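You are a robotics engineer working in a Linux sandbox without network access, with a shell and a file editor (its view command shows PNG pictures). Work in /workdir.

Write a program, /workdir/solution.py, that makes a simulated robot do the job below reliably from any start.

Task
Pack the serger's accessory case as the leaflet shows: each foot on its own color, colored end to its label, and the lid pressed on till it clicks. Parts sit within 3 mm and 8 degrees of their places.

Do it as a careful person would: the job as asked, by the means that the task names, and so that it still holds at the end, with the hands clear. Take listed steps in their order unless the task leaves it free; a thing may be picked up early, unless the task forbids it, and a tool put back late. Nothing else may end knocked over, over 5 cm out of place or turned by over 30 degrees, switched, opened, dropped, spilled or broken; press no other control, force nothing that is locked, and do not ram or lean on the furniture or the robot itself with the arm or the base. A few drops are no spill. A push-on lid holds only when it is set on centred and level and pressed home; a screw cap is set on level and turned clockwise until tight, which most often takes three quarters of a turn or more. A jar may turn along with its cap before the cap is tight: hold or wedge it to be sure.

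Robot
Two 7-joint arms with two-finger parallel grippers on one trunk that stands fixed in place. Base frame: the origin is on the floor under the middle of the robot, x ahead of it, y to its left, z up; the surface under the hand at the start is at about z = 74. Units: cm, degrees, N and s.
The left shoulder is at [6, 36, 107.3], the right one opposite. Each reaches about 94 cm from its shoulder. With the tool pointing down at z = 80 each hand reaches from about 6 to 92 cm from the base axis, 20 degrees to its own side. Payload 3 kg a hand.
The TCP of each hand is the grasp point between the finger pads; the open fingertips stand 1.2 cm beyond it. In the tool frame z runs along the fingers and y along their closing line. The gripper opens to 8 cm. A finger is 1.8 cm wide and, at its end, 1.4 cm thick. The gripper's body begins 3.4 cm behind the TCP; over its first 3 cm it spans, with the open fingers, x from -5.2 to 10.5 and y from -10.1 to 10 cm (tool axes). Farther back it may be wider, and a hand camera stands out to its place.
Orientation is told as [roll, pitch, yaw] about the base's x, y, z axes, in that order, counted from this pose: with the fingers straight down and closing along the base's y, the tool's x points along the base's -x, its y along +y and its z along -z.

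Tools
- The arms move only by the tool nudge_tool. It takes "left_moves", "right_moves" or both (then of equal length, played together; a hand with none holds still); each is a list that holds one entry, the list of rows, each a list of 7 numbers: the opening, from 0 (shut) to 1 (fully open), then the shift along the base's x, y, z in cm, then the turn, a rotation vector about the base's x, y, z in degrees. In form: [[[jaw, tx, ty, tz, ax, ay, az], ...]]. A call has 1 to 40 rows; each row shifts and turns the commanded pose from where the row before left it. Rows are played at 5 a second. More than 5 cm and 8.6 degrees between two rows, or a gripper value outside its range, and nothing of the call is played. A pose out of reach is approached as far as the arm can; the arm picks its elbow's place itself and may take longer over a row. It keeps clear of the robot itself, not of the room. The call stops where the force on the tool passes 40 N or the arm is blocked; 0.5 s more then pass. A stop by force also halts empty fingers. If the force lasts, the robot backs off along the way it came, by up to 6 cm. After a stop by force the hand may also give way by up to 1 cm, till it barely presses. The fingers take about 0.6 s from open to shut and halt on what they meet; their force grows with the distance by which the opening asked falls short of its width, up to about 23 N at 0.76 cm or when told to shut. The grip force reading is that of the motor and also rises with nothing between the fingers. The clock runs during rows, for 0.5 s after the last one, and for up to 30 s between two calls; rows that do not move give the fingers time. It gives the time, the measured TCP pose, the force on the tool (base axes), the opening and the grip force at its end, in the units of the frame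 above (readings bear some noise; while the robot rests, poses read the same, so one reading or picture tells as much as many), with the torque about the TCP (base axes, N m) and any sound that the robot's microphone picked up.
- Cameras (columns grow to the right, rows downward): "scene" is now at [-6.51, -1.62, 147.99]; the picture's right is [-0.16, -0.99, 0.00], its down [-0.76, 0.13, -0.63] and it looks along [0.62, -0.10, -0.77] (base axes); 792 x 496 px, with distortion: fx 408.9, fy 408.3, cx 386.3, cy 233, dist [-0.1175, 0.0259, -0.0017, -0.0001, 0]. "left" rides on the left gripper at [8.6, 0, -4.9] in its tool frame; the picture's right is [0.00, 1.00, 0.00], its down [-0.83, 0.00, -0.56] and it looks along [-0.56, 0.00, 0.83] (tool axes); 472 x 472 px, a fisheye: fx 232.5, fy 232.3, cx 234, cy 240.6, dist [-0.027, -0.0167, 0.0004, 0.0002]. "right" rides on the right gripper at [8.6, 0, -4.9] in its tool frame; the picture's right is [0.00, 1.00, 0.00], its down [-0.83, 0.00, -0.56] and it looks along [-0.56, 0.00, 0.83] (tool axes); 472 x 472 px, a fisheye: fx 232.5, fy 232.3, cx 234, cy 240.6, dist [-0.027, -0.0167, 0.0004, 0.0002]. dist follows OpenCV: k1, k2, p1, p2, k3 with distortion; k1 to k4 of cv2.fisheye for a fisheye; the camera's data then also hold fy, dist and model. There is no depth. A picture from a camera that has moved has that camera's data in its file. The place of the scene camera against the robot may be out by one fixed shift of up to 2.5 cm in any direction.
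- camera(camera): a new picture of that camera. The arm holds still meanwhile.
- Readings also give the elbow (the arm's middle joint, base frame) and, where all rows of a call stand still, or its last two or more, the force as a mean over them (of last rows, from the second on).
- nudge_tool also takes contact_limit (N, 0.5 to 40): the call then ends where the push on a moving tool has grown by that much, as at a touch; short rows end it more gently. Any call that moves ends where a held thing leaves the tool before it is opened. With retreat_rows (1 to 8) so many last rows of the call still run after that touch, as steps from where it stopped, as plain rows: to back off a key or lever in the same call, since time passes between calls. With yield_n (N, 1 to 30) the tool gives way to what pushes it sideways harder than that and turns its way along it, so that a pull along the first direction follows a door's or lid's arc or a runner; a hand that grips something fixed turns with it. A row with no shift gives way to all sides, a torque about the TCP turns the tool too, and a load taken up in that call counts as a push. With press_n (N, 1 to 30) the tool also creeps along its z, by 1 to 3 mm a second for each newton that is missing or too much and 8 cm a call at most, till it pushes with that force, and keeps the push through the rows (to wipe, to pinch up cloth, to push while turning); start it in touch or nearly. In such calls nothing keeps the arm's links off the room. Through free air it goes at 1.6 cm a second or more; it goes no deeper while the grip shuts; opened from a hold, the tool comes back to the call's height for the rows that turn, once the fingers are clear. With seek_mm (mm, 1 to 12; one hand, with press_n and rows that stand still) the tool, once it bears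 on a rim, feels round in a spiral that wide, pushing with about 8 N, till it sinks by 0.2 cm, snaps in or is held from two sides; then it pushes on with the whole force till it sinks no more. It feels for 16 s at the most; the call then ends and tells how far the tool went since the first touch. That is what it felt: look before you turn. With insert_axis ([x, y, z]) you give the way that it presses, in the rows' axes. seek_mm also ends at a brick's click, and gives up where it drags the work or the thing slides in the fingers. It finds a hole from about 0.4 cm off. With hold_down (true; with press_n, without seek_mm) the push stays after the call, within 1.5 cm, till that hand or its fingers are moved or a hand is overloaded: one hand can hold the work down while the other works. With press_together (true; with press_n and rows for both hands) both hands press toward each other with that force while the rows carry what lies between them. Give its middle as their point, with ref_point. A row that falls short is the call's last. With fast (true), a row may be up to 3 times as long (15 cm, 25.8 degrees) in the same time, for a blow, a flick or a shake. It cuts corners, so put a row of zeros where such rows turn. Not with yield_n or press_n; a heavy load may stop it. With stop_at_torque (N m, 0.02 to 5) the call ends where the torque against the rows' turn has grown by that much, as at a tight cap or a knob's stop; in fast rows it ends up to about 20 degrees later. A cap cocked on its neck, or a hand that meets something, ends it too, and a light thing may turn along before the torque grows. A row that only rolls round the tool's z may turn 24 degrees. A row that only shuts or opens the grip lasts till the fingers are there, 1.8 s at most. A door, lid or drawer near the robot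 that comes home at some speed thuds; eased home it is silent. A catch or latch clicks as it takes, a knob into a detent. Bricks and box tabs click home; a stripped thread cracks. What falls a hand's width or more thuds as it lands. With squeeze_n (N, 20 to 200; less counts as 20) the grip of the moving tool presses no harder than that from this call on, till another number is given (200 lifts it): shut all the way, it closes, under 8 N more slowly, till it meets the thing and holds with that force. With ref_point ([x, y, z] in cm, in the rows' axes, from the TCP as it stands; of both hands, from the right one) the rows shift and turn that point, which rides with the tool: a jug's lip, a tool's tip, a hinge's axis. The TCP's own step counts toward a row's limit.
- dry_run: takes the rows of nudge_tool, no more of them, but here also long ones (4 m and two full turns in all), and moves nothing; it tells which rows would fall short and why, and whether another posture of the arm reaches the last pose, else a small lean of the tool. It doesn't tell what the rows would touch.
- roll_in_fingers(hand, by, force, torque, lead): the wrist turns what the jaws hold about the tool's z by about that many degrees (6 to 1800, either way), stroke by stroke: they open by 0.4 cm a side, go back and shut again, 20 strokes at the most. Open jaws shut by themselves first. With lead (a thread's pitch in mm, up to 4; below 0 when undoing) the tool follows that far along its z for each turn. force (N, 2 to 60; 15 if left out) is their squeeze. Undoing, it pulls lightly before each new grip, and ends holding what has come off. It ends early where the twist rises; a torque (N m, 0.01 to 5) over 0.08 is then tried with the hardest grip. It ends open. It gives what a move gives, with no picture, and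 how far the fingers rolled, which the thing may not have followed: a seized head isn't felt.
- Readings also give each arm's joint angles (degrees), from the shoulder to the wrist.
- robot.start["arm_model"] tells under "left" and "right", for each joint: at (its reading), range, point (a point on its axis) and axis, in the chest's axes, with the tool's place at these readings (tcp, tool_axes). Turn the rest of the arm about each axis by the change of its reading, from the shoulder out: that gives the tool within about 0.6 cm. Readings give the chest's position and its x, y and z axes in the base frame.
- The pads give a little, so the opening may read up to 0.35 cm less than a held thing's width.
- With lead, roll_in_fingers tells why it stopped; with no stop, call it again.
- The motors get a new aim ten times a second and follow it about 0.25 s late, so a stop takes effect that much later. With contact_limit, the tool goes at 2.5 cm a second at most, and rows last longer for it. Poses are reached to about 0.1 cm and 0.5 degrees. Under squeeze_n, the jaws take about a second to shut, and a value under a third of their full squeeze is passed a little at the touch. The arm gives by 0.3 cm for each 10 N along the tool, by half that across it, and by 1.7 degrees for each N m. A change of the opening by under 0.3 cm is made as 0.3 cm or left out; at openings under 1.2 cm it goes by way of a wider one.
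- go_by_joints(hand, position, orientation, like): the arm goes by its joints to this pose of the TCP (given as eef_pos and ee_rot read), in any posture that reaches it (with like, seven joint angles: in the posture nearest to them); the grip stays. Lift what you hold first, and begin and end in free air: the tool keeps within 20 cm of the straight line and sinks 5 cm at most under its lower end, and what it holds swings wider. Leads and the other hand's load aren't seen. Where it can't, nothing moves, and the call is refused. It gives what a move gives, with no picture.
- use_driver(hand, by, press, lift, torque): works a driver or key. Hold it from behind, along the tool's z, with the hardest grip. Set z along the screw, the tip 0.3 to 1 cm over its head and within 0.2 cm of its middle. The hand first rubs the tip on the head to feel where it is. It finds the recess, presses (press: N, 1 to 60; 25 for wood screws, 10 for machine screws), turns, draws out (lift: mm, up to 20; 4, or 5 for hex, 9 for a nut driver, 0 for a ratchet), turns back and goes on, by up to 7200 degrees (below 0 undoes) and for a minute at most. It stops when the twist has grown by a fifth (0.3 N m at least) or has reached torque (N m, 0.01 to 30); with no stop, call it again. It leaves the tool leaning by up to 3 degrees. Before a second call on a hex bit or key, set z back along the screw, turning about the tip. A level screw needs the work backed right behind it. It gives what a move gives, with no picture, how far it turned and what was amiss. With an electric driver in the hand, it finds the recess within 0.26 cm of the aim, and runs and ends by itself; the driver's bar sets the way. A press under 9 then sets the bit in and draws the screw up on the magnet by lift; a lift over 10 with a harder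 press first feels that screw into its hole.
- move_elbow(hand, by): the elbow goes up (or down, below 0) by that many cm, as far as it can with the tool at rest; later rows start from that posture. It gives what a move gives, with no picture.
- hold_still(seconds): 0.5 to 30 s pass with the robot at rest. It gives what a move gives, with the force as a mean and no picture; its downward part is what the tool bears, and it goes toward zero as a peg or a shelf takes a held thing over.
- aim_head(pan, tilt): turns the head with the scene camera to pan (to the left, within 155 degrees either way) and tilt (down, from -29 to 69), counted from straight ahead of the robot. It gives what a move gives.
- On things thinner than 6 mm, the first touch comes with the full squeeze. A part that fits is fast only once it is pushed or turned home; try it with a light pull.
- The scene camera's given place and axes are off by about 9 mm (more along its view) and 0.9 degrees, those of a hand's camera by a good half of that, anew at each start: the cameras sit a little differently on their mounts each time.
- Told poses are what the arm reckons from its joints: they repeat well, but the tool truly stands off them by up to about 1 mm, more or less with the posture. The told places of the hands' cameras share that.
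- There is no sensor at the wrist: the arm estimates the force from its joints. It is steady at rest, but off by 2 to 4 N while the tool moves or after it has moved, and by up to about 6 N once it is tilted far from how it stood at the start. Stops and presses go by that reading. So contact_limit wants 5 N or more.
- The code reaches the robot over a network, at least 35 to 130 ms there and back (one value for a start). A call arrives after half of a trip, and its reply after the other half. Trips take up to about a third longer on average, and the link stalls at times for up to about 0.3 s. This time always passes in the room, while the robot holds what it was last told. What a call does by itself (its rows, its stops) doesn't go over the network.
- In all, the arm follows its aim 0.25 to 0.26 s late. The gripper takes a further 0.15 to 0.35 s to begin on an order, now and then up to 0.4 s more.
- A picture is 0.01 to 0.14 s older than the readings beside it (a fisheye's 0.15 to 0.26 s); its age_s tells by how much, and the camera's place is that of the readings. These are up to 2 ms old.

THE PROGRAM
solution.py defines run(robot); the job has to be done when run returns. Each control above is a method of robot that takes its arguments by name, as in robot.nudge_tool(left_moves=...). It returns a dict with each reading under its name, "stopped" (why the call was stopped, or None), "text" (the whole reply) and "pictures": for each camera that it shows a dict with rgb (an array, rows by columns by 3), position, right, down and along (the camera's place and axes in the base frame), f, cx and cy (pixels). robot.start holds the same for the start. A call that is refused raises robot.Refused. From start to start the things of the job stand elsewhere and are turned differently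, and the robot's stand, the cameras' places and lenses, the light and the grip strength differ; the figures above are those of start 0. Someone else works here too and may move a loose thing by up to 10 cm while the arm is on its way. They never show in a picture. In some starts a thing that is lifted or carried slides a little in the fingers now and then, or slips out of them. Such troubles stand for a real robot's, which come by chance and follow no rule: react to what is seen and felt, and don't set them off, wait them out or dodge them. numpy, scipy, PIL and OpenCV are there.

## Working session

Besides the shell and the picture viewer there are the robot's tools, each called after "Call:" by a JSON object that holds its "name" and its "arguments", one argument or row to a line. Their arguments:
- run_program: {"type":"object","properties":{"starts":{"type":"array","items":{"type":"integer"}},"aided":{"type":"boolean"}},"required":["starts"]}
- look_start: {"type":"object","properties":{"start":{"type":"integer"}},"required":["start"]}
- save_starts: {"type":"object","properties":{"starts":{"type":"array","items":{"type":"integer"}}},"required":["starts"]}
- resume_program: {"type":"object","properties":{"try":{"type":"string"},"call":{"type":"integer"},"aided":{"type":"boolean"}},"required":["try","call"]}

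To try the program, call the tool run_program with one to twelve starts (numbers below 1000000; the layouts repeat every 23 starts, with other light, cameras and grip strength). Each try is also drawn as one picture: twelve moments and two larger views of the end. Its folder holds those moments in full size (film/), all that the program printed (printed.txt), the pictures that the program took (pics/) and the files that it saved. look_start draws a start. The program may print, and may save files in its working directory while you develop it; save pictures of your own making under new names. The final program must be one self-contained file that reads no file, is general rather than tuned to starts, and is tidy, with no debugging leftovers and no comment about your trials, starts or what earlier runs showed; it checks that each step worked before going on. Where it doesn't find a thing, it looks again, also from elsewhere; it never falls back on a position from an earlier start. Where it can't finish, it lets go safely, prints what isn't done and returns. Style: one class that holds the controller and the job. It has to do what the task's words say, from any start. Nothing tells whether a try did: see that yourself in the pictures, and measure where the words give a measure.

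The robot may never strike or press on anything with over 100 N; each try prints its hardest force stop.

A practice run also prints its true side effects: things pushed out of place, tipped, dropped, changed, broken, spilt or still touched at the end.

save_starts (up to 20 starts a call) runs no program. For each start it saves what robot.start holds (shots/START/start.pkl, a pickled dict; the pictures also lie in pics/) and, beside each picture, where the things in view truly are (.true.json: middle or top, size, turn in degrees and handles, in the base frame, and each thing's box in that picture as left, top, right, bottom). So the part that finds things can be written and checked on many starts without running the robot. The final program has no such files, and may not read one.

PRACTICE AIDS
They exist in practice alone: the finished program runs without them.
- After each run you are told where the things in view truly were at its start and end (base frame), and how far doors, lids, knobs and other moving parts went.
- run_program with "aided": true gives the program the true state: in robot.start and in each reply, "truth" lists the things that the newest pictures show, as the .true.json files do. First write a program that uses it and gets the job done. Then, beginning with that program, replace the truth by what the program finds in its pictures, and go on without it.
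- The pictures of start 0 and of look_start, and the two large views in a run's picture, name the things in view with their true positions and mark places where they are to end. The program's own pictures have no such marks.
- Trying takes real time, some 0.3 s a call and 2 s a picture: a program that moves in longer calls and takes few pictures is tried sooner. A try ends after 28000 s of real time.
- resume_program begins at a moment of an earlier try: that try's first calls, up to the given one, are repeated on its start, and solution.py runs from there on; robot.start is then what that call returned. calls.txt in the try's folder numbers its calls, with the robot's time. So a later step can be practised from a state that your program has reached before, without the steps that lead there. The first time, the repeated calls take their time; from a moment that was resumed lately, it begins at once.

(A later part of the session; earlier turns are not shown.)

View /workdir/tmp/a.png

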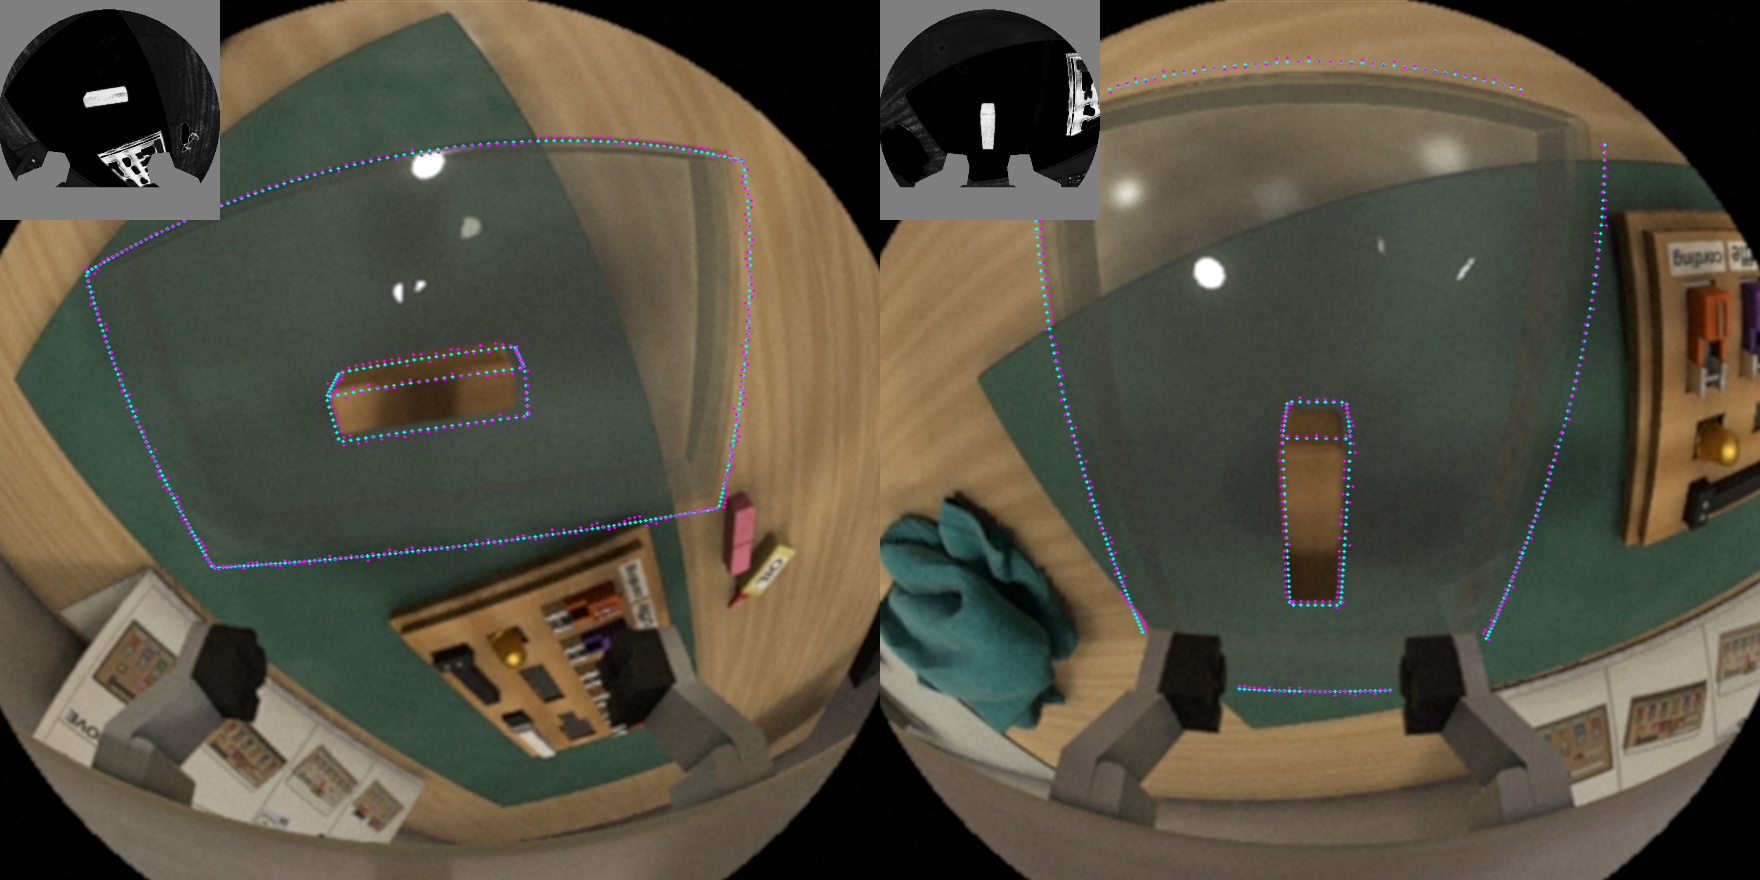

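```bash
cd /workdir; ls; ls src dev runs; wc -l src/*.py; cat src/a_geometry.py src/b_models.py
```

```text
dev
pics
runs
shots
solution.py
src
start0
tmp
dev:
ba.py
build.py
cal.py
cam.py
colours.py
core0.py
dims.py
explore_head.py
leaf_scene.py
mkexp.py
t_plan.py
t_scene.py
t_search.py
tail.py
v1.py
v2.py
v3.py
v4.py
v5.py
vis0.py
vis1.py
x_hop.py
x_seek.py
x_servo.py
x_wig.py

runs:
002_start1
004_start0
005_start0
006_start0
006_start13
006_start4
006_start7
006_start9
007_start0
008_start0
009_start1
009_start12
009_start16
009_start2
009_start20
009_start22
009_start4
009_start6
009_start8
009_start9
010_start0
011_start0
011_start2
012_start0
013_start0
014_start0
015_start0

src:
a_geometry.py
b_models.py
c_vision.py
d_planning.py
e_packer.py
  157 src/a_geometry.py
   79 src/b_models.py
  341 src/c_vision.py
  270 src/d_planning.py
  386 src/e_packer.py
 1233 total
"""Packs the serger's accessory case and presses its lid on.

Everything is found in the hand cameras' pictures. Lengths are in cm, angles in degrees, and a pose is a
4 x 4 matrix in the base frame.
"""
from itertools import islice, product
from types import SimpleNamespace as Record

import cv2
import numpy as np
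from numpy.linalg import inv, norm
from scipy.spatial import ConvexHull
from scipy.spatial.transform import Rotation

# ---------------------------------------------------------------------------------------------- geometry

X, Y, Z = np.eye(3)


def unit(vector):
    return vector / (norm(vector, axis=-1, keepdims=True) + 1e-12)


def pose_of(place=(0, 0, 0), turn=(0, 0, 0)):
    """Poses from places and rotation vectors; either may be a stack."""
    place, turn = np.broadcast_arrays(np.asarray(place, float), np.asarray(turn, float))
    pose = np.zeros(place.shape[:-1] + (4, 4))
    pose[..., :3, :3] = Rotation.from_rotvec(turn.copy(), degrees=True).as_matrix()
    pose[..., :3, 3], pose[..., 3, 3] = place, 1
    return pose


def pose_from_axes(x, y, z, place):
    return np.vstack([np.column_stack([x, y, z, place]), [0, 0, 0, 1]])


def moved(pose, shift=(0, 0, 0), turn=(0, 0, 0)):
    """The pose, shifted and turned about its own origin, both in base axes."""
    return pose_of(pose[..., :3, 3] + shift, turn) @ pose_of(-pose[..., :3, 3]) @ pose


def change(old, new):
    """The shift and the turn that take one pose to another."""
    turn = Rotation.from_matrix(new[..., :3, :3] @ np.swapaxes(old[..., :3, :3], -1, -2))
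    return new[..., :3, 3] - old[..., :3, 3], turn.as_rotvec(degrees=True)


def carry(pose, points):
    return np.asarray(points) @ np.swapaxes(pose[..., :3, :3], -1, -2) + (
        pose[:3, 3] if pose.ndim == 2 else pose[:, None, :3, 3])


def heading(vector):
    return np.degrees(np.arctan2(vector[..., 1], vector[..., 0]))


def angle(a, b):
    return np.degrees(np.arccos(np.clip((unit(a) * unit(b)).sum(-1), -1, 1)))


def turn_between(a, b):
    """The shortest turn that takes one direction to another."""
    return unit(np.cross(a, b)) * angle(a, b)[..., None]


def combinations(*choices):
    return np.array(list(product(*choices)), float).T


def box(material, xs, ys, zs):
    """A solid: its material and two rings of corners. A single number is a half width."""
    xs, ys, zs = [(-span, span) if np.isscalar(span) else span for span in (xs, ys, zs)]
    ring = [(xs[0], ys[0]), (xs[1], ys[0]), (xs[1], ys[1]), (xs[0], ys[1])]
    return material, np.array([[(x, y, z) for x, y in ring] for z in zs], float)


def slab(material, *ends):
    """A solid between two level rectangles, each given as (xs, ys, z)."""
    return material, np.array([box(material, xs, ys, (z, z))[1][0] for xs, ys, z in ends])


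def cone(material, axis, centre, span, radii, sides=12):
    turns = np.arange(sides) * 2 * np.pi / sides
    ring = np.outer(np.cos(turns), np.roll(axis, 1)) + np.outer(np.sin(turns), np.roll(axis, 2))
    return material, np.array([centre + axis * end + ring * radius for end, radius in zip(span, radii)])


def shape(*solids, spacing=0.2):
    """A model made of convex solids, with points spread along their edges and over their faces."""
    planes, edges, tangents, skin = [], [], [], []
    for index, (_, rings) in enumerate(solids):
        hull = ConvexHull(rings.reshape(-1, 3))
        planes.append(np.unique(hull.equations.round(5) + 0.0, axis=0))
        for a, b in zip(np.vstack([*rings, rings[0]]), np.vstack([*np.roll(rings, 1, axis=1), rings[1]])):
            count = int(norm(b - a) / spacing + 0.7)
            edges += [a + (b - a) * (i + 0.5) / count for i in range(count)]
            tangents += [unit(b - a)] * count
        for (a, b, c), plane in zip(hull.points[hull.simplices], hull.equations):
            area = norm(np.cross(b - a, c - a)) / 2
            count = int(area / (1.6 * spacing) ** 2) + 1
            shares = (np.outer(np.arange(count), (0.7549, 0.5698)) + 1 / 3) % 1
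            shares = np.where(shares.sum(1, keepdims=True) > 1, 1 - shares, shares)
            skin += [(*point, *plane[:3] * area / count, index) for point in a + shares @ [b - a, c - a]]
    single = np.unique(np.round(np.array(edges) / 0.05 + 0.013), axis=0, return_index=True)[1]
    counts = [len(faces) for faces in planes]
    corners, skin = np.vstack([rings.reshape(-1, 3) for _, rings in solids]), np.array(skin)
    model = Record(solids=solids, planes=np.vstack(planes), first=np.cumsum([0] + counts[:-1]),
                   owner=np.repeat(range(len(solids)), counts), materials=np.array([m for m, _ in solids]),
                   edges=np.array(edges)[single], tangents=np.array(tangents)[single], corners=corners,
                   low=corners.min(0), high=corners.max(0), exposure={})
    outside = clearance(model, np.eye(4), skin[:, :3] + 0.005 * unit(skin[:, 3:6])) > 0
    skin = skin[outside & (model.materials[skin[:, 6].astype(int)] != 'clear')]
    model.skin, model.facets, model.paint = skin[:, :3], skin[:, 3:6], model.materials[skin[:, 6].astype(int)]
    return model


def cast(model, pose, eyes, rays):
    """For each ray from its eye: how far it goes to the model (inf if it misses), and the face it meets."""
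    normals = model.planes[:, :3] @ pose[:3, :3].T
    slope = normals @ rays.T + 1e-12
    reach = -(normals @ np.atleast_2d(eyes - pose[:3, 3]).T + model.planes[:, 3:]) / slope
    entering = np.where(slope < 0, reach, -np.inf)
    enter = np.maximum.reduceat(entering, model.first)
    leave = np.minimum.reduceat(np.where(slope > 0, reach, np.inf), model.first)
    enter[(enter > leave) | (enter < 0)] = np.inf
    return enter.min(0), np.where(model.owner[:, None] == enter.argmin(0), entering, -np.inf).argmax(0)


def clearance(model, pose, points):
    """How far points lie outside the model, face by face (below 0 inside it)."""
    heights = carry(inv(pose), points) @ model.planes[:, :3].T + model.planes[:, 3]
    return np.maximum.reduceat(heights, model.first, axis=-1).min(-1)


def exposed(model, direction):
    """Which of the model's face points can be seen from a direction in its own axes."""
    if direction not in model.exposure:
        way = unit(np.array(direction, float))
        model.exposure[direction] = cast(model, np.eye(4), model.skin + 200 * way, -way[None])[0] > 199.8
    return model.exposure[direction]


def ground_under(supports, points):
    """The height of the table, or of the highest support, under each point."""
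    heights = np.full(points.shape[:-1], TABLE_TOP)
    for model, pose in supports:
        over = (abs(carry(inv(pose), points)[..., :2]) < model.high[:2]).all(-1)
        heights[over] = np.maximum(heights[over], pose[2, 3] + model.high[2])
    return heights


def settled(model, poses, supports):
    """The poses, raised or lowered till the model touches what is under it."""
    points = carry(poses, model.edges[::3])
    gaps = (points[..., 2] - ground_under(supports, points)).min(-1)
    return moved(poses, np.multiply.outer(max(model.low[2], 0) - gaps, Z))

# ------------------------------------------------------------------------------------------------ models

TABLE_TOP = 74.0
MAT = shape(box('mat', 15, 38, (0, 0.9)), spacing=1.0)
POCKET_FLOOR = 1.5
FOOT_COLOURS = ['red', 'blue', 'yellow', 'green', 'purple', 'orange']
FOOT_PLACES = dict(zip(FOOT_COLOURS, np.linspace(-9.5, 9.5, 6)))
RECESSES = [((-10.6, -5.9), (0.55, 3.15)), ((-5.9, -3.7), (1.16, 2.54)), ((-1.19, 4.81), (0.95, 2.75)),
            ((7.48, 9.58), (0.8, 2.9)), ((-10.6, -3.6), (4.65, 6.05)), ((-3.6, -0.8), (4.35, 6.35)),
            ((2.53, 8.13), (4.65, 6.05)), ((8.13, 9.53), (4.05, 6.65))]
CASE = shape(box('wood', 12.35, 7.77, (0, 1.2)), box('wood', 11.8, 7.2, (1.2, 1.99)),
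             *[box('felt', xs, ys, (1.99, 2)) for xs, ys in RECESSES],
             *[box(colour, (x - 1, x + 1), (-5.27, -0.67), (1.99, 2)) for colour, x in FOOT_PLACES.items()],
             *[box('white', (x - 1.71, x + 1.71), (-6.78, -5.56), (1.99, 2)) for x in FOOT_PLACES.values()], spacing=0.4)


def foot(colour, top, trim):
    """A presser foot along x: a steel sole, the coloured block at -x and two walls that end in steel."""
    solids = [box('steel', 2.18, 0.87, (0.05, 0.22)), box(colour, (-2.09, -0.35), 0.87, (0.22, top))]
    for side in (-1, 1):
        solids += [box(colour, (-0.35, 0.85), (0.61 * side, 0.89 * side), (0.22, 1.04)),
                   box('steel', (0.85, 2.07), (0.57 * side, 0.83 * side), (0.22, 1.19))]
    trims = {'wheel': [cone('steel', Z, X * -1.27, (top, top + 0.32), (0.48, 0.48))],
             'roller': [box('steel', (-1.45, -1.0), 0.65, (top, top + 0.16))],
             'wires': [box('steel', (-1.87, -0.47), ys, (top, top + 0.07)) for ys in ((-0.33, -0.23), (0.23, 0.33))]}
    return shape(*solids, *trims[trim])


def part(name, model, mark, seat, turn=0, grips=(0, 0.3, -0.3), rolls=(90, -90, 180), spins=(0,)):
    """A part with the material that marks it, its pose in the case, the places along it to grip (best first),
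    the sides that it can lie on, and the turns after which it looks the same."""
    return Record(name=name, model=model, mark=mark, seat=pose_of((*seat, POCKET_FLOOR), Z * turn), depth=0.5,
                  grips=grips, grip_height=0.75, tilt=12, rests=[(0, 0.0)] + [(roll, 0.3) for roll in rolls], spins=spins)


THIMBLE = shape(*[cone('brass', Z, 0, span, radii) for span, radii in [
    ((0, 0.22), (0.95, 0.95)), ((0.22, 1.77), (0.87, 0.77)), ((1.77, 2.08), (0.77, 0.55)), ((2.08, 2.2), (0.55, 0.15))]])
NEEDLE_CASE = shape(box('pink', 2.85, 0.76, (0.08, 1.45)))
OIL = shape(box('cream', (-3.28, 1.08), 1.15, (0.08, 1.65)), box('white', (-2.57, 0.44), 0.8, (1.65, 1.7)),
            cone('red', X, Z * 0.85, (1.08, 1.98), (0.56, 0.56)), cone('red', X, Z * 0.85, (1.98, 3.35), (0.33, 0.17)))
INSERTER = shape(box('black', (-3.4, 2.22), 0.6, (0, 1.22)), box('black', (2.22, 3.38), 1.17, (0, 1.38)),
                 *[box('white', (2.66, 2.94), ys, (1.38, 1.4)) for ys in ((-0.54, -0.26), (0.26, 0.54))])
BRUSH = shape(box('white', (-4.8, 2.25), 0.59, (0, 1.21)), box('steel', (2.25, 3.14), 0.72, (0, 1.25)),
              box('black', (3.14, 4.76), 0.84, (0.03, 1.16)))

# In the leaflet's order.
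PARTS = [part(name + ' foot', foot(colour, top, trim), colour, (FOOT_PLACES[colour], -2.97), 90)
         for name, colour, top, trim in [('piping', 'yellow', 1.34, 'wires'), ('elastic', 'blue', 1.22, 'roller'),
                                         ('blind hem', 'red', 1.18, 'wheel'), ('cording', 'orange', 1.47, 'wires'),
                                         ('ruffle', 'purple', 1.38, 'roller'), ('beading', 'green', 1.3, 'wheel')]] + [
    part('thimble', THIMBLE, 'brass', (8.53, 1.85), 90, grips=(0,), rolls=(90,), spins=range(0, 360, 30)),
    part('needle case', NEEDLE_CASE, 'pink', (1.81, 1.85), grips=(0, 0.4, -0.4, 1.7, -1.7), rolls=(), spins=(0, 180)),
    part('oil bottle', OIL, 'cream', (-7.15, 1.85), grips=(-0.45, -1.2, -2.2)),
    part('needle inserter', INSERTER, 'black', (6.03, 5.35), grips=(0.3, -0.3, 0.8, -1.2, -2.3), rolls=(90,)),
    part('looper brush', BRUSH, 'white', (-5.7, 5.35), grips=(0.9, 0.3, -1, -2.4, -3.5, 3.6), rolls=(90,))]

FINGER = shape(box('black', 0.9, (0, 1.4), (-0.5, 1.22)), slab('steel', (1.1, (2.0, 3.3), -2.2), (0.9, (0.3, 1.4), -0.5)),
               box('steel', 1.1, (1.6, 3.3), (-3.4, -2.2)), spacing=0.4)
HAND = shape(box('hand', 2.4, 10.1, (-10.5, -3.4)), box('hand', (-5.2, -2.4), 2, (-7.8, -3.8)),
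             box('hand', (7.5, 11), 1.5, (-7.8, -4.3)), box('hand', (2.4, 7.5), 1.5, (-9, -7)),
             cone('hand', Z, 0, (-26, -10.5), (4.5, 4.5)), cone('hand', Z, 0, (-16, -12), (10, 10)), spacing=1.3)
LID = Record(name='lid', mark='wood', seat=pose_of(Z * 1.2), depth=0.8, grips=(0,), grip_height=4.3, tilt=2,
             rests=[(0, 0.0)], spins=(0, 180),
             model=shape(box('clear', 12.15, 7.55, (0, 3.6)), box('wood', 2.95, 0.79, (3.6, 5.6)), spacing=0.25))
KNOB = shape(LID.model.solids[1])
THINGS = {thing.name: thing for thing in [*PARTS, LID]}
CASE_BLOCK = shape(box('wood', 12.35, 7.77, (0, 2)), spacing=1.0)
EMPTY_CASE = Record(name='case', model=CASE, mark='purple', rests=[(0, 0.0)], tilt=0)
LEAFLET = shape(slab('white', ((0, 19.3), 21, 0), ((9.5, 9.8), 21, 26.5)), spacing=1.0)
LEAFLET_FOOT = shape(slab('white', ((0, 0.1), 21, 0), ((1.1, 1.2), 21, 3)), box('bare', (-2.5, 0), 24, (-0.01, 0)),
                     box('bare', (0, 5), (-25, -22), (-0.01, 0)), box('bare', (0, 5), (22, 25), (-0.01, 0)), spacing=0.6)
# Round the mat: what lies beyond the work area on either side, and every place where the leaflet might stand.
SURROUNDS = shape(box('bare', 60, (62, 70), (0, 80)), box('bare', 60, (-70, -44), (0, 8)), spacing=10)
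LEAFLET_ROW = shape(slab('white', ((17, 37), 45, 0), ((26.5, 27.5), 45, 26.5)), spacing=10)


def fingers(tool, opening):
    return [(FINGER, tool @ pose_of(turn=Z * turn) @ pose_of(Y * opening / 2)) for turn in (0, 180)]
```

```bash
cd /workdir; cat src/c_vision.py
```

```text
# ------------------------------------------------------------------------------------------------ vision

MOUNT = pose_from_axes(Y, unit(np.array([-0.827, 0, -0.562])), unit(np.array([-0.562, 0, 0.827])), (8.6, 0, -4.88))


# Per material: its hue as log(red / green) and log(blue / green), the spread along and across that hue,
# and its log brightness with that one's spread.
SHADES = {'table': (0.16, -0.24, 0.06, 0.02, 4.5, 0.45), 'mat': (-0.3, -0.09, 0.05, 0.05, 3.6, 0.6),
          'wood': (0.23, -0.34, 0.07, 0.025, 4.7, 0.45), 'felt': (0.05, 0.0, 0.05, 0.05, 3.6, 0.45),
          'white': (0.0, -0.01, 0.04, 0.04, 4.6, 0.45), 'steel': (0.0, -0.03, 0.09, 0.08, 4.3, 0.55),
          'black': (0.02, -0.03, 0.12, 0.07, 2.8, 0.5), 'cream': (0.1, -0.42, 0.08, 0.03, 4.4, 0.55),
          'brass': (0.27, -1.1, 0.27, 0.13, 4.1, 0.7), 'pink': (0.54, 0.23, 0.06, 0.04, 4.5, 0.6),
          'red': (1.05, -0.06, 0.3, 0.09, 4.2, 0.8), 'orange': (0.67, -0.73, 0.26, 0.13, 4.3, 0.8),
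          'yellow': (0.29, -1.27, 0.38, 0.09, 4.3, 0.7), 'green': (-0.7, -0.64, 0.26, 0.09, 3.6, 0.8),
          'blue': (-0.38, 0.62, 0.21, 0.09, 3.9, 0.8), 'purple': (0.35, 0.69, 0.23, 0.06, 3.7, 0.8)}
ON_GROUND = (0.5, 0.5, 0.02, 0.1, 0.1, 4)
USUAL_TINT = np.array([0.07, -0.12])


def view_of(picture, mount, tint):
    """A hand camera's picture, with the tool's pose at that moment and the calibrated camera pose."""
    axes = Rotation.from_matrix(np.column_stack([picture['right'], picture['down'], picture['along']])).as_matrix()
    tool = pose_from_axes(*axes.T, picture['position']) @ inv(MOUNT)
    rgb = np.asarray(picture['rgb'], np.float32)
    logs = np.log(cv2.GaussianBlur(rgb, (0, 0), 0.8) / np.exp(np.float32([tint[0], 0, tint[1]])) + 1.5)
    centre = np.array([picture['cx'], picture['cy']])
    rows, columns = np.indices(rgb.shape[:2])
    return Record(light=cv2.GaussianBlur((rgb / 255) ** 2.2, (0, 0), 0.6), brightness=logs.max(-1),
                  hue=logs[..., ::2] - logs[..., 1:2], likelihoods={}, backdrop={},
                  usable=((np.hypot(columns - centre[0], rows - centre[1]) < 222) & (rows < 375)).astype(np.uint8),
                  tool=tool, camera=tool @ mount, focus=np.array([picture['f'], picture['fy']]), centre=centre,
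                  lens=np.r_[np.asarray(picture['dist'])[::-1], 1])


def project(view, points, camera=None):
    local = carry(inv(view.camera if camera is None else camera), points)
    off_axis = np.hypot(local[..., 0], local[..., 1]) + 1e-9
    bend = np.minimum(np.arctan2(off_axis, local[..., 2]), 1.4)
    return local[..., :2] * (bend * np.polyval(view.lens, bend * bend) / off_axis)[..., None] * view.focus + view.centre


def rays_of(view, pixels):
    flat = (pixels - view.centre) / view.focus
    bend = radius = norm(flat, axis=-1, keepdims=True) + 1e-9
    for _ in range(5):
        bend = radius / np.polyval(view.lens, bend * bend)
    return np.concatenate([flat * np.sin(bend) / radius, np.cos(bend)], -1) @ view.camera[:3, :3].T


def sample(image, pixels):
    """The image's values at an array of pixel places."""
    rows = np.asarray(pixels, np.float32).reshape(-1, pixels.shape[-2], 2)
    values = cv2.remap(image, rows, None, cv2.INTER_LINEAR)
    return values.reshape(pixels.shape[:-1] + image.shape[2:])


def silhouette(view, bodies):
    """The pixels that show convex bodies, each given by its corners, with a rim round them."""
    covered = np.zeros_like(view.usable)
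    for corners in bodies:
        points = (corners[:, None] + corners).reshape(-1, 3) / 2
        points = points[carry(inv(view.camera), points)[:, 2] > 0]
        if len(points):
            cv2.fillConvexPoly(covered, cv2.convexHull(project(view, points).round().astype(np.int32)), 1)
    return cv2.dilate(covered, np.ones((7, 7), np.uint8))


def screened(view, things):
    """The view without the pixels that show these models at these poses."""
    bodies = [carry(pose, rings.reshape(-1, 3)) for model, pose in things for _, rings in model.solids]
    return Record(**{**vars(view), 'usable': view.usable & ~silhouette(view, bodies)})


def against_case(view, case):
    """The view, told where the case's own colours are, so that they do not pass for parts."""
    backdrop = {name: silhouette(view, [carry(case, rings[1]) for material, rings in CASE.solids if material == name])
                for name in set(CASE.materials) - {'wood'}}
    return Record(**{**vars(view), 'backdrop': {name: mask for name, mask in backdrop.items() if mask.any()}})


def likelihood(view, material):
    if material not in view.likelihoods:
        *hue, along, across, brightness, spread = SHADES[material]
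        way = unit(np.array(hue))
        offsets = (view.hue - np.float32(hue)) @ np.float32([way, (-way[1], way[0])]).T
        variances = np.float32([along, across]) ** 2 + np.exp(-2 * view.brightness)[..., None]
        view.likelihoods[material] = ((1 + (offsets ** 2 / variances).sum(-1) / 8) ** -5 / np.sqrt(variances.prod(-1))
                                      * np.exp(-((view.brightness - brightness) / spread) ** 2 / 2))
    return view.likelihoods[material]


def evidence(view, material):
    """Per pixel, from -1 to 1: whether it shows this material rather than the table, the mat or the case."""
    own = likelihood(view, material)
    rivals = {'table', 'mat', 'wood'} | ({'black', 'white'} if material in ('black', 'white') else set())
    other = 0.3 + sum(likelihood(view, name) for name in rivals - {material})
    other = other + sum(likelihood(view, name) * mask for name, mask in view.backdrop.items())
    verdict = (own - other) / (own + other)
    return (0.4 * verdict + 0.2 if material == 'steel' else verdict) * view.usable


def support(model, poses, view, maps):
    """For a stack of poses: the area (square cm) by which the picture speaks for each, and the area in sight."""
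    eyes = carry(inv(poses), view.camera[None, :3, 3])
    sight = (eyes - model.skin).astype(np.float32)
    distances = norm(sight, axis=-1)
    areas = np.maximum((sight * model.facets).sum(-1), 0) * (distances.mean() / distances) ** 2 / distances
    ways, which = np.unique(np.round(unit(eyes[:, 0]) * 3), axis=0, return_inverse=True)
    areas *= np.array([exposed(model, tuple(way)) for way in ways])[which.ravel()]
    pixels = project(view, carry(poses, model.skin))
    total = sum((sample(maps[name], pixels[:, model.paint == name]) * areas[:, model.paint == name]).sum(1)
                for name in maps)
    return total, (sample(view.usable, pixels) * areas).sum(1)


def evidence_maps(model, view):
    return {name: evidence(view, name) for name in set(model.paint)}


def agreement(model, pose, views):
    """From -1 to 1: how well the views show the model at this pose. What is out of sight counts for nothing."""
    total, area = np.sum([support(model, pose[None], view, evidence_maps(model, view)) for view in views], (0, 2))
    return total / (area + 1)


def climb(worth, spread, rounds=7, count=160):
    """The step of the highest worth, by drawing ever closer around the best draws."""
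    random, step, spread = np.random.default_rng(0), np.zeros(len(spread)), np.array(spread, float)
    for _ in range(rounds):
        draws = np.vstack([step, step + random.normal(size=(count, len(step))) * spread])
        best = draws[np.argsort(-worth(draws))[:count // 8]]
        step, spread = best.mean(0), 0.7 * best.std(0) + 0.3 * spread
    return step


def patches(view, material, height):
    """Middles of the patches of a material, taken to lie at this height, with their areas; largest first."""
    mask = cv2.morphologyEx((evidence(view, material) > 0.2).astype(np.uint8), cv2.MORPH_OPEN, np.ones((2, 2)))
    _, _, stats, middles = cv2.connectedComponentsWithStats(mask)
    rays, eye = rays_of(view, middles[1:]), view.camera[:3, 3]
    depths = (height - eye[2]) / np.minimum(rays[:, 2], -1e-3)
    areas = stats[1:, 4] * (depths / view.focus[0]) ** 2
    return [(eye + rays[i] * depths[i], areas[i]) for i in np.argsort(-areas) if rays[i, 2] < -0.4]


def search(thing, place, views, supports):
    """The pose that best explains a patch of the thing's mark near a place, and what speaks for that pose."""
    model, maps = thing.model, [evidence_maps(thing.model, view) for view in views]

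    def worth(poses):
        return np.mean([support(model, poses, view, known)[0] for view, known in zip(views, maps)], 0)

    def varied(start, steps):
        poses = moved(start, np.c_[steps[:, :2], 0 * steps[:, 0]], steps[:, 2:])
        return settled(model, moved(poses, start[:3, :3] @ mark - poses[:, :3, :3] @ mark), supports)

    mark, slack, results = model.skin[model.paint == thing.mark].mean(0), 0.3 + 0.08 * model.high[0], []
    for roll, doubt in thing.rests:
        starts = pose_of(turn=np.outer(np.arange(0, 360, 15), Z)) @ pose_of(turn=X * roll)
        starts = settled(model, moved(starts, place - starts[:, :3, :3] @ mark), supports)
        sight = place - views[0].camera[:3, 3]
        starts = settled(model, moved(starts, np.outer(carry(starts, mark[None])[:, 0, 2] - place[2], sight / sight[2])),
                         supports)
        first = worth(starts)
        rival = np.argmax(np.where(starts[:, :3, 0] @ starts[first.argmax(), :3, 0] < 0.5, first, -np.inf))
        for start in starts[[first.argmax(), rival]]:
            def tilt_worth(steps):
                return worth(varied(start, steps)) - 0.015 * norm(steps[:, 2:4], axis=1)
            step = climb(tilt_worth, (slack, slack, thing.tilt, thing.tilt, 12))[None]
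            results.append((tilt_worth(step)[0] - doubt, varied(start, step)[0]))
    return max(results, key=lambda result: result[0])


def find_mat(views, near):
    maps = [evidence_maps(MAT, view) for view in views]

    def placed(steps):
        return pose_of(np.r_[near[:2], TABLE_TOP] + steps * (1, 1, 0), steps * Z)

    step = climb(lambda steps: sum(support(MAT, placed(steps), view, known)[0] for view, known in zip(views, maps)),
                 (8, 8, 5), rounds=9, count=64)
    return fit(MAT, placed(step), views, ON_GROUND, reaches=(8, 5, 3, 2))


def find_leaflet(views, mat):
    """The leaflet's pose, from the white foot of its front page with bare table round it; None if there is none."""
    maps = [{'white': white, 'bare': -white} for white in (evidence(view, 'white') for view in views)]

    def placed(steps):
        return mat @ pose_of(X * (MAT.high[0] + 5) + steps * (1, 1, 0), steps * Z)

    def counted(steps):
        return sum(np.array(support(LEAFLET_FOOT, placed(steps), view, known)) for view, known in zip(views, maps))

    step = climb(lambda steps: counted(steps)[0], (3, 12, 4), rounds=10)
    total, area = counted(step[None])[:, 0]
    return fit(LEAFLET, placed(step), views, ON_GROUND, reaches=(5, 3, 2)) if total > 0.5 * area else None


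def find_edges(model, pose, view, reach):
    """Model points on visible edges, each with the edge's normal in the picture and where it was found."""
    eye, points = view.camera[:3, 3], carry(pose, model.edges)
    pixels = project(view, points)
    normals = unit(project(view, carry(pose, model.edges + 0.01 * model.tangents)) - pixels)[:, ::-1] * (1, -1)
    (depth_a, face_a), (depth_b, face_b) = [cast(model, pose, eye, rays_of(view, pixels + side * normals))
                                            for side in (-0.6, 0.6)]
    depth_a, depth_b = np.minimum(depth_a, 1e3), np.minimum(depth_b, 1e3)
    outline = abs(depth_a - depth_b) > 0.6
    seam = model.materials[model.owner[face_a]] != model.materials[model.owner[face_b]]
    crease = (model.planes[face_a, :3] * model.planes[face_b, :3]).sum(1) < 0.7
    on_surface = abs(np.minimum(depth_a, depth_b) - norm(points - eye, axis=1)) < 0.25
    keep = np.flatnonzero(on_surface & (outline | seam | crease) & (sample(view.usable, pixels) > 0))
    steps = np.arange(-reach - 1.5, reach + 1.6, 0.5)
    lines = pixels[keep, None] + normals[keep, None] * steps[:, None]
    if not len(keep):
        return Record(points=points[:0], normals=normals[:0], found=pixels[:0], weights=np.zeros(0))
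    profile = sample(view.light, lines)
    slope = norm(profile[:, 2:] - profile[:, :-2], axis=-1)
    before, middle, after = slope[:, :-2], slope[:, 1:-1], slope[:, 2:]
    peaks = np.where((middle >= before) & (middle > after), middle, 0)
    best = (peaks * np.exp(-(steps[2:-2] / reach) ** 2)).argmax(1)
    before, peak, after = [values[np.arange(len(keep)), best] for values in (before, peaks, after)]
    offset = steps[2:-2][best] + 0.25 * np.clip((after - before) / (2 * peak - before - after + 1e-9), -1, 1)
    return Record(points=model.edges[keep], normals=normals[keep], found=pixels[keep] + normals[keep] * offset[:, None],
                  weights=np.minimum(2 * peak / (profile.mean((1, 2)) + 0.01), 1) * np.where((outline | seam)[keep], 1, 0.6))


def edge_gaps(edges, pose, view, camera=None):
    return ((project(view, carry(pose, edges.points), camera) - edges.found) * edges.normals).sum(1)


def descend(gaps_of, weights, step, spread, reach):
    """Gauss-Newton steps on edge gaps, heedless of mistaken edges and held near zero by the spread."""
    for _ in range(3):
        gaps = gaps_of(step)
        slopes = np.array([gaps_of(step + nudge) - gaps for nudge in np.eye(len(step)) * 1e-3]) / 1e-3
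        weighted = slopes * weights ** 2 / (1 + (gaps * 4 / reach) ** 2)
        step = step - np.linalg.solve(weighted @ slopes.T + np.diag(spread ** -2.0), weighted @ gaps + step / spread ** 2)
    return step


def fit(model, pose, views, spread, anchor=None, reaches=(5, 4, 3, 2, 2)):
    """Fits a pose to edges. It is held near the anchor by a spread for each of the anchor's own six axes."""
    anchor = pose if anchor is None else anchor

    def gaps_of(step):
        trial = anchor @ pose_of(step[:3], step[3:])
        return np.concatenate([edge_gaps(edges, trial, view) for edges, view in zip(found, views)])

    for reach in reaches:
        found = [find_edges(model, pose, view, reach) for view in views]
        step = descend(gaps_of, np.concatenate([edges.weights for edges in found]),
                       np.r_[change(np.eye(4), inv(anchor) @ pose)], np.array(spread, float), reach)
        pose = anchor @ pose_of(step[:3], step[3:])
    return pose


def calibrate(views, mount, case, reaches=(16, 12, 9, 9, 6, 6, 4, 3, 2, 2)):
    """Fits the camera's place on the hand and the case's place on the mat to several views of the case."""
    def varied(step):
        return mount @ pose_of(step[:3], step[3:6]), moved(case, (*step[6:8], 0), Z * step[8])

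    def gaps_of(step):
        new_mount, new_case = varied(step)
        return np.concatenate([edge_gaps(edges, new_case, view, view.tool @ new_mount)
                               for edges, view in zip(found, views)])

    for reach in reaches:
        found = [find_edges(CASE, case, view, reach) for view in views]
        weights = np.concatenate([edges.weights for edges in found])
        mount, case = varied(descend(gaps_of, weights, np.zeros(9), np.ones(9), reach))
        for view in views:
            view.camera = view.tool @ mount
    return mount, case



def sharpness(model, pose, view):
    """From 0 to 1: the share of the model's visible edges that the picture shows just where they should be."""
    edges = find_edges(model, pose, view, 3)
    return (np.minimum(3 * edges.weights, 1) * (abs(edge_gaps(edges, pose, view)) < 1)).sum() / (len(edges.weights) + 5)


def tint_of(views, case):
    """The colour cast that is left in these views of the case's wood."""
    points, hues = carry(case, CASE.skin[(CASE.paint == 'wood') & (CASE.skin[:, 2] > 1.9)]), []
    for view in views:
        pixels = project(view, points)
        hues.append(sample(view.hue, pixels)[sample(view.usable, pixels) > 0])
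    return np.median(np.vstack(hues), 0) - (0.22, -0.33)


def find_case(views):
    """The case's rough pose in views from high up, or None."""
    results = [search(EMPTY_CASE, place, [view], [(MAT, pose_of((*place[:2], TABLE_TOP)))])
               for view in views for place, area in patches(view, EMPTY_CASE.mark, TABLE_TOP + 2.9)[:8]
               if 1 < area < 16 and 30 < place[0] < 100 and abs(place[1]) < 40]
    worth, pose = max(results, key=lambda result: result[0], default=(0, None))
    return pose if worth > 12 else None


def nearest_views(views, place, count):
    """The views that show a place best."""
    def flaw(view):
        pixel = project(view, place[None])
        return norm(view.camera[:3, 3] - place) + norm(pixel - view.centre) / 20 + 100 * (sample(view.usable, pixel)[0] == 0)
    return sorted(views, key=flaw)[:count]


def lies_level(model, pose, supports):
    """Whether the middle of the model is borne by the highest ground under it."""
    middle = carry(pose, (model.low + model.high) / 2)
    corners = carry(pose, model.corners)
    return ground_under(supports, (corners + middle) / 2).min() == ground_under(supports, corners).max()


def locate(thing, place, views, supports):
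    """The thing's pose near a place, how much speaks for it, and whether it lies flat and right side up."""
    worth, pose = search(thing, place, views, supports)
    upward = abs(pose[2, :3]).argmax()
    middle = carry(pose, (thing.model.low + thing.model.high) / 2)
    turn = turn_between(pose[:3, upward] * np.sign(pose[2, upward]), Z)
    flat = settled(thing.model, (pose_of(middle, turn) @ pose_of(-middle) @ pose)[None], supports)[0]
    level = lies_level(thing.model, flat, supports)
    if level:
        vertical = np.arange(3) == upward
        pose = fit(thing.model, flat, views[:1], np.r_[np.where(vertical, 0.02, 0.4), np.where(vertical, 5, 0.1)])
    return Record(pose=pose, worth=worth, flat=level and pose[2, 2] > 0.9)


def spot(thing, views, supports):
    """The likeliest sighting of a thing anywhere in these views, or None."""
    places, height = [], TABLE_TOP + 0.5 + thing.model.skin[thing.model.paint == thing.mark, 2].mean()
    size = norm(thing.model.facets[thing.model.paint == thing.mark], axis=1).sum() / 4
    seen = [(place, area) for view in views for place, area in patches(view, thing.mark, height)
            if 0.1 < area / size < 4 and 25 < place[0] < 100 and abs(place[1]) < 65]
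    for place, _ in sorted(seen, key=lambda patch: abs(np.log(patch[1] / size))):
        if all(norm(place - other) > 3 for other in places):
            places.append(place)
    return max((locate(thing, place, nearest_views(views, place, 2), supports) for place in places[:5]),
               key=lambda sighting: sighting.worth, default=None)
```

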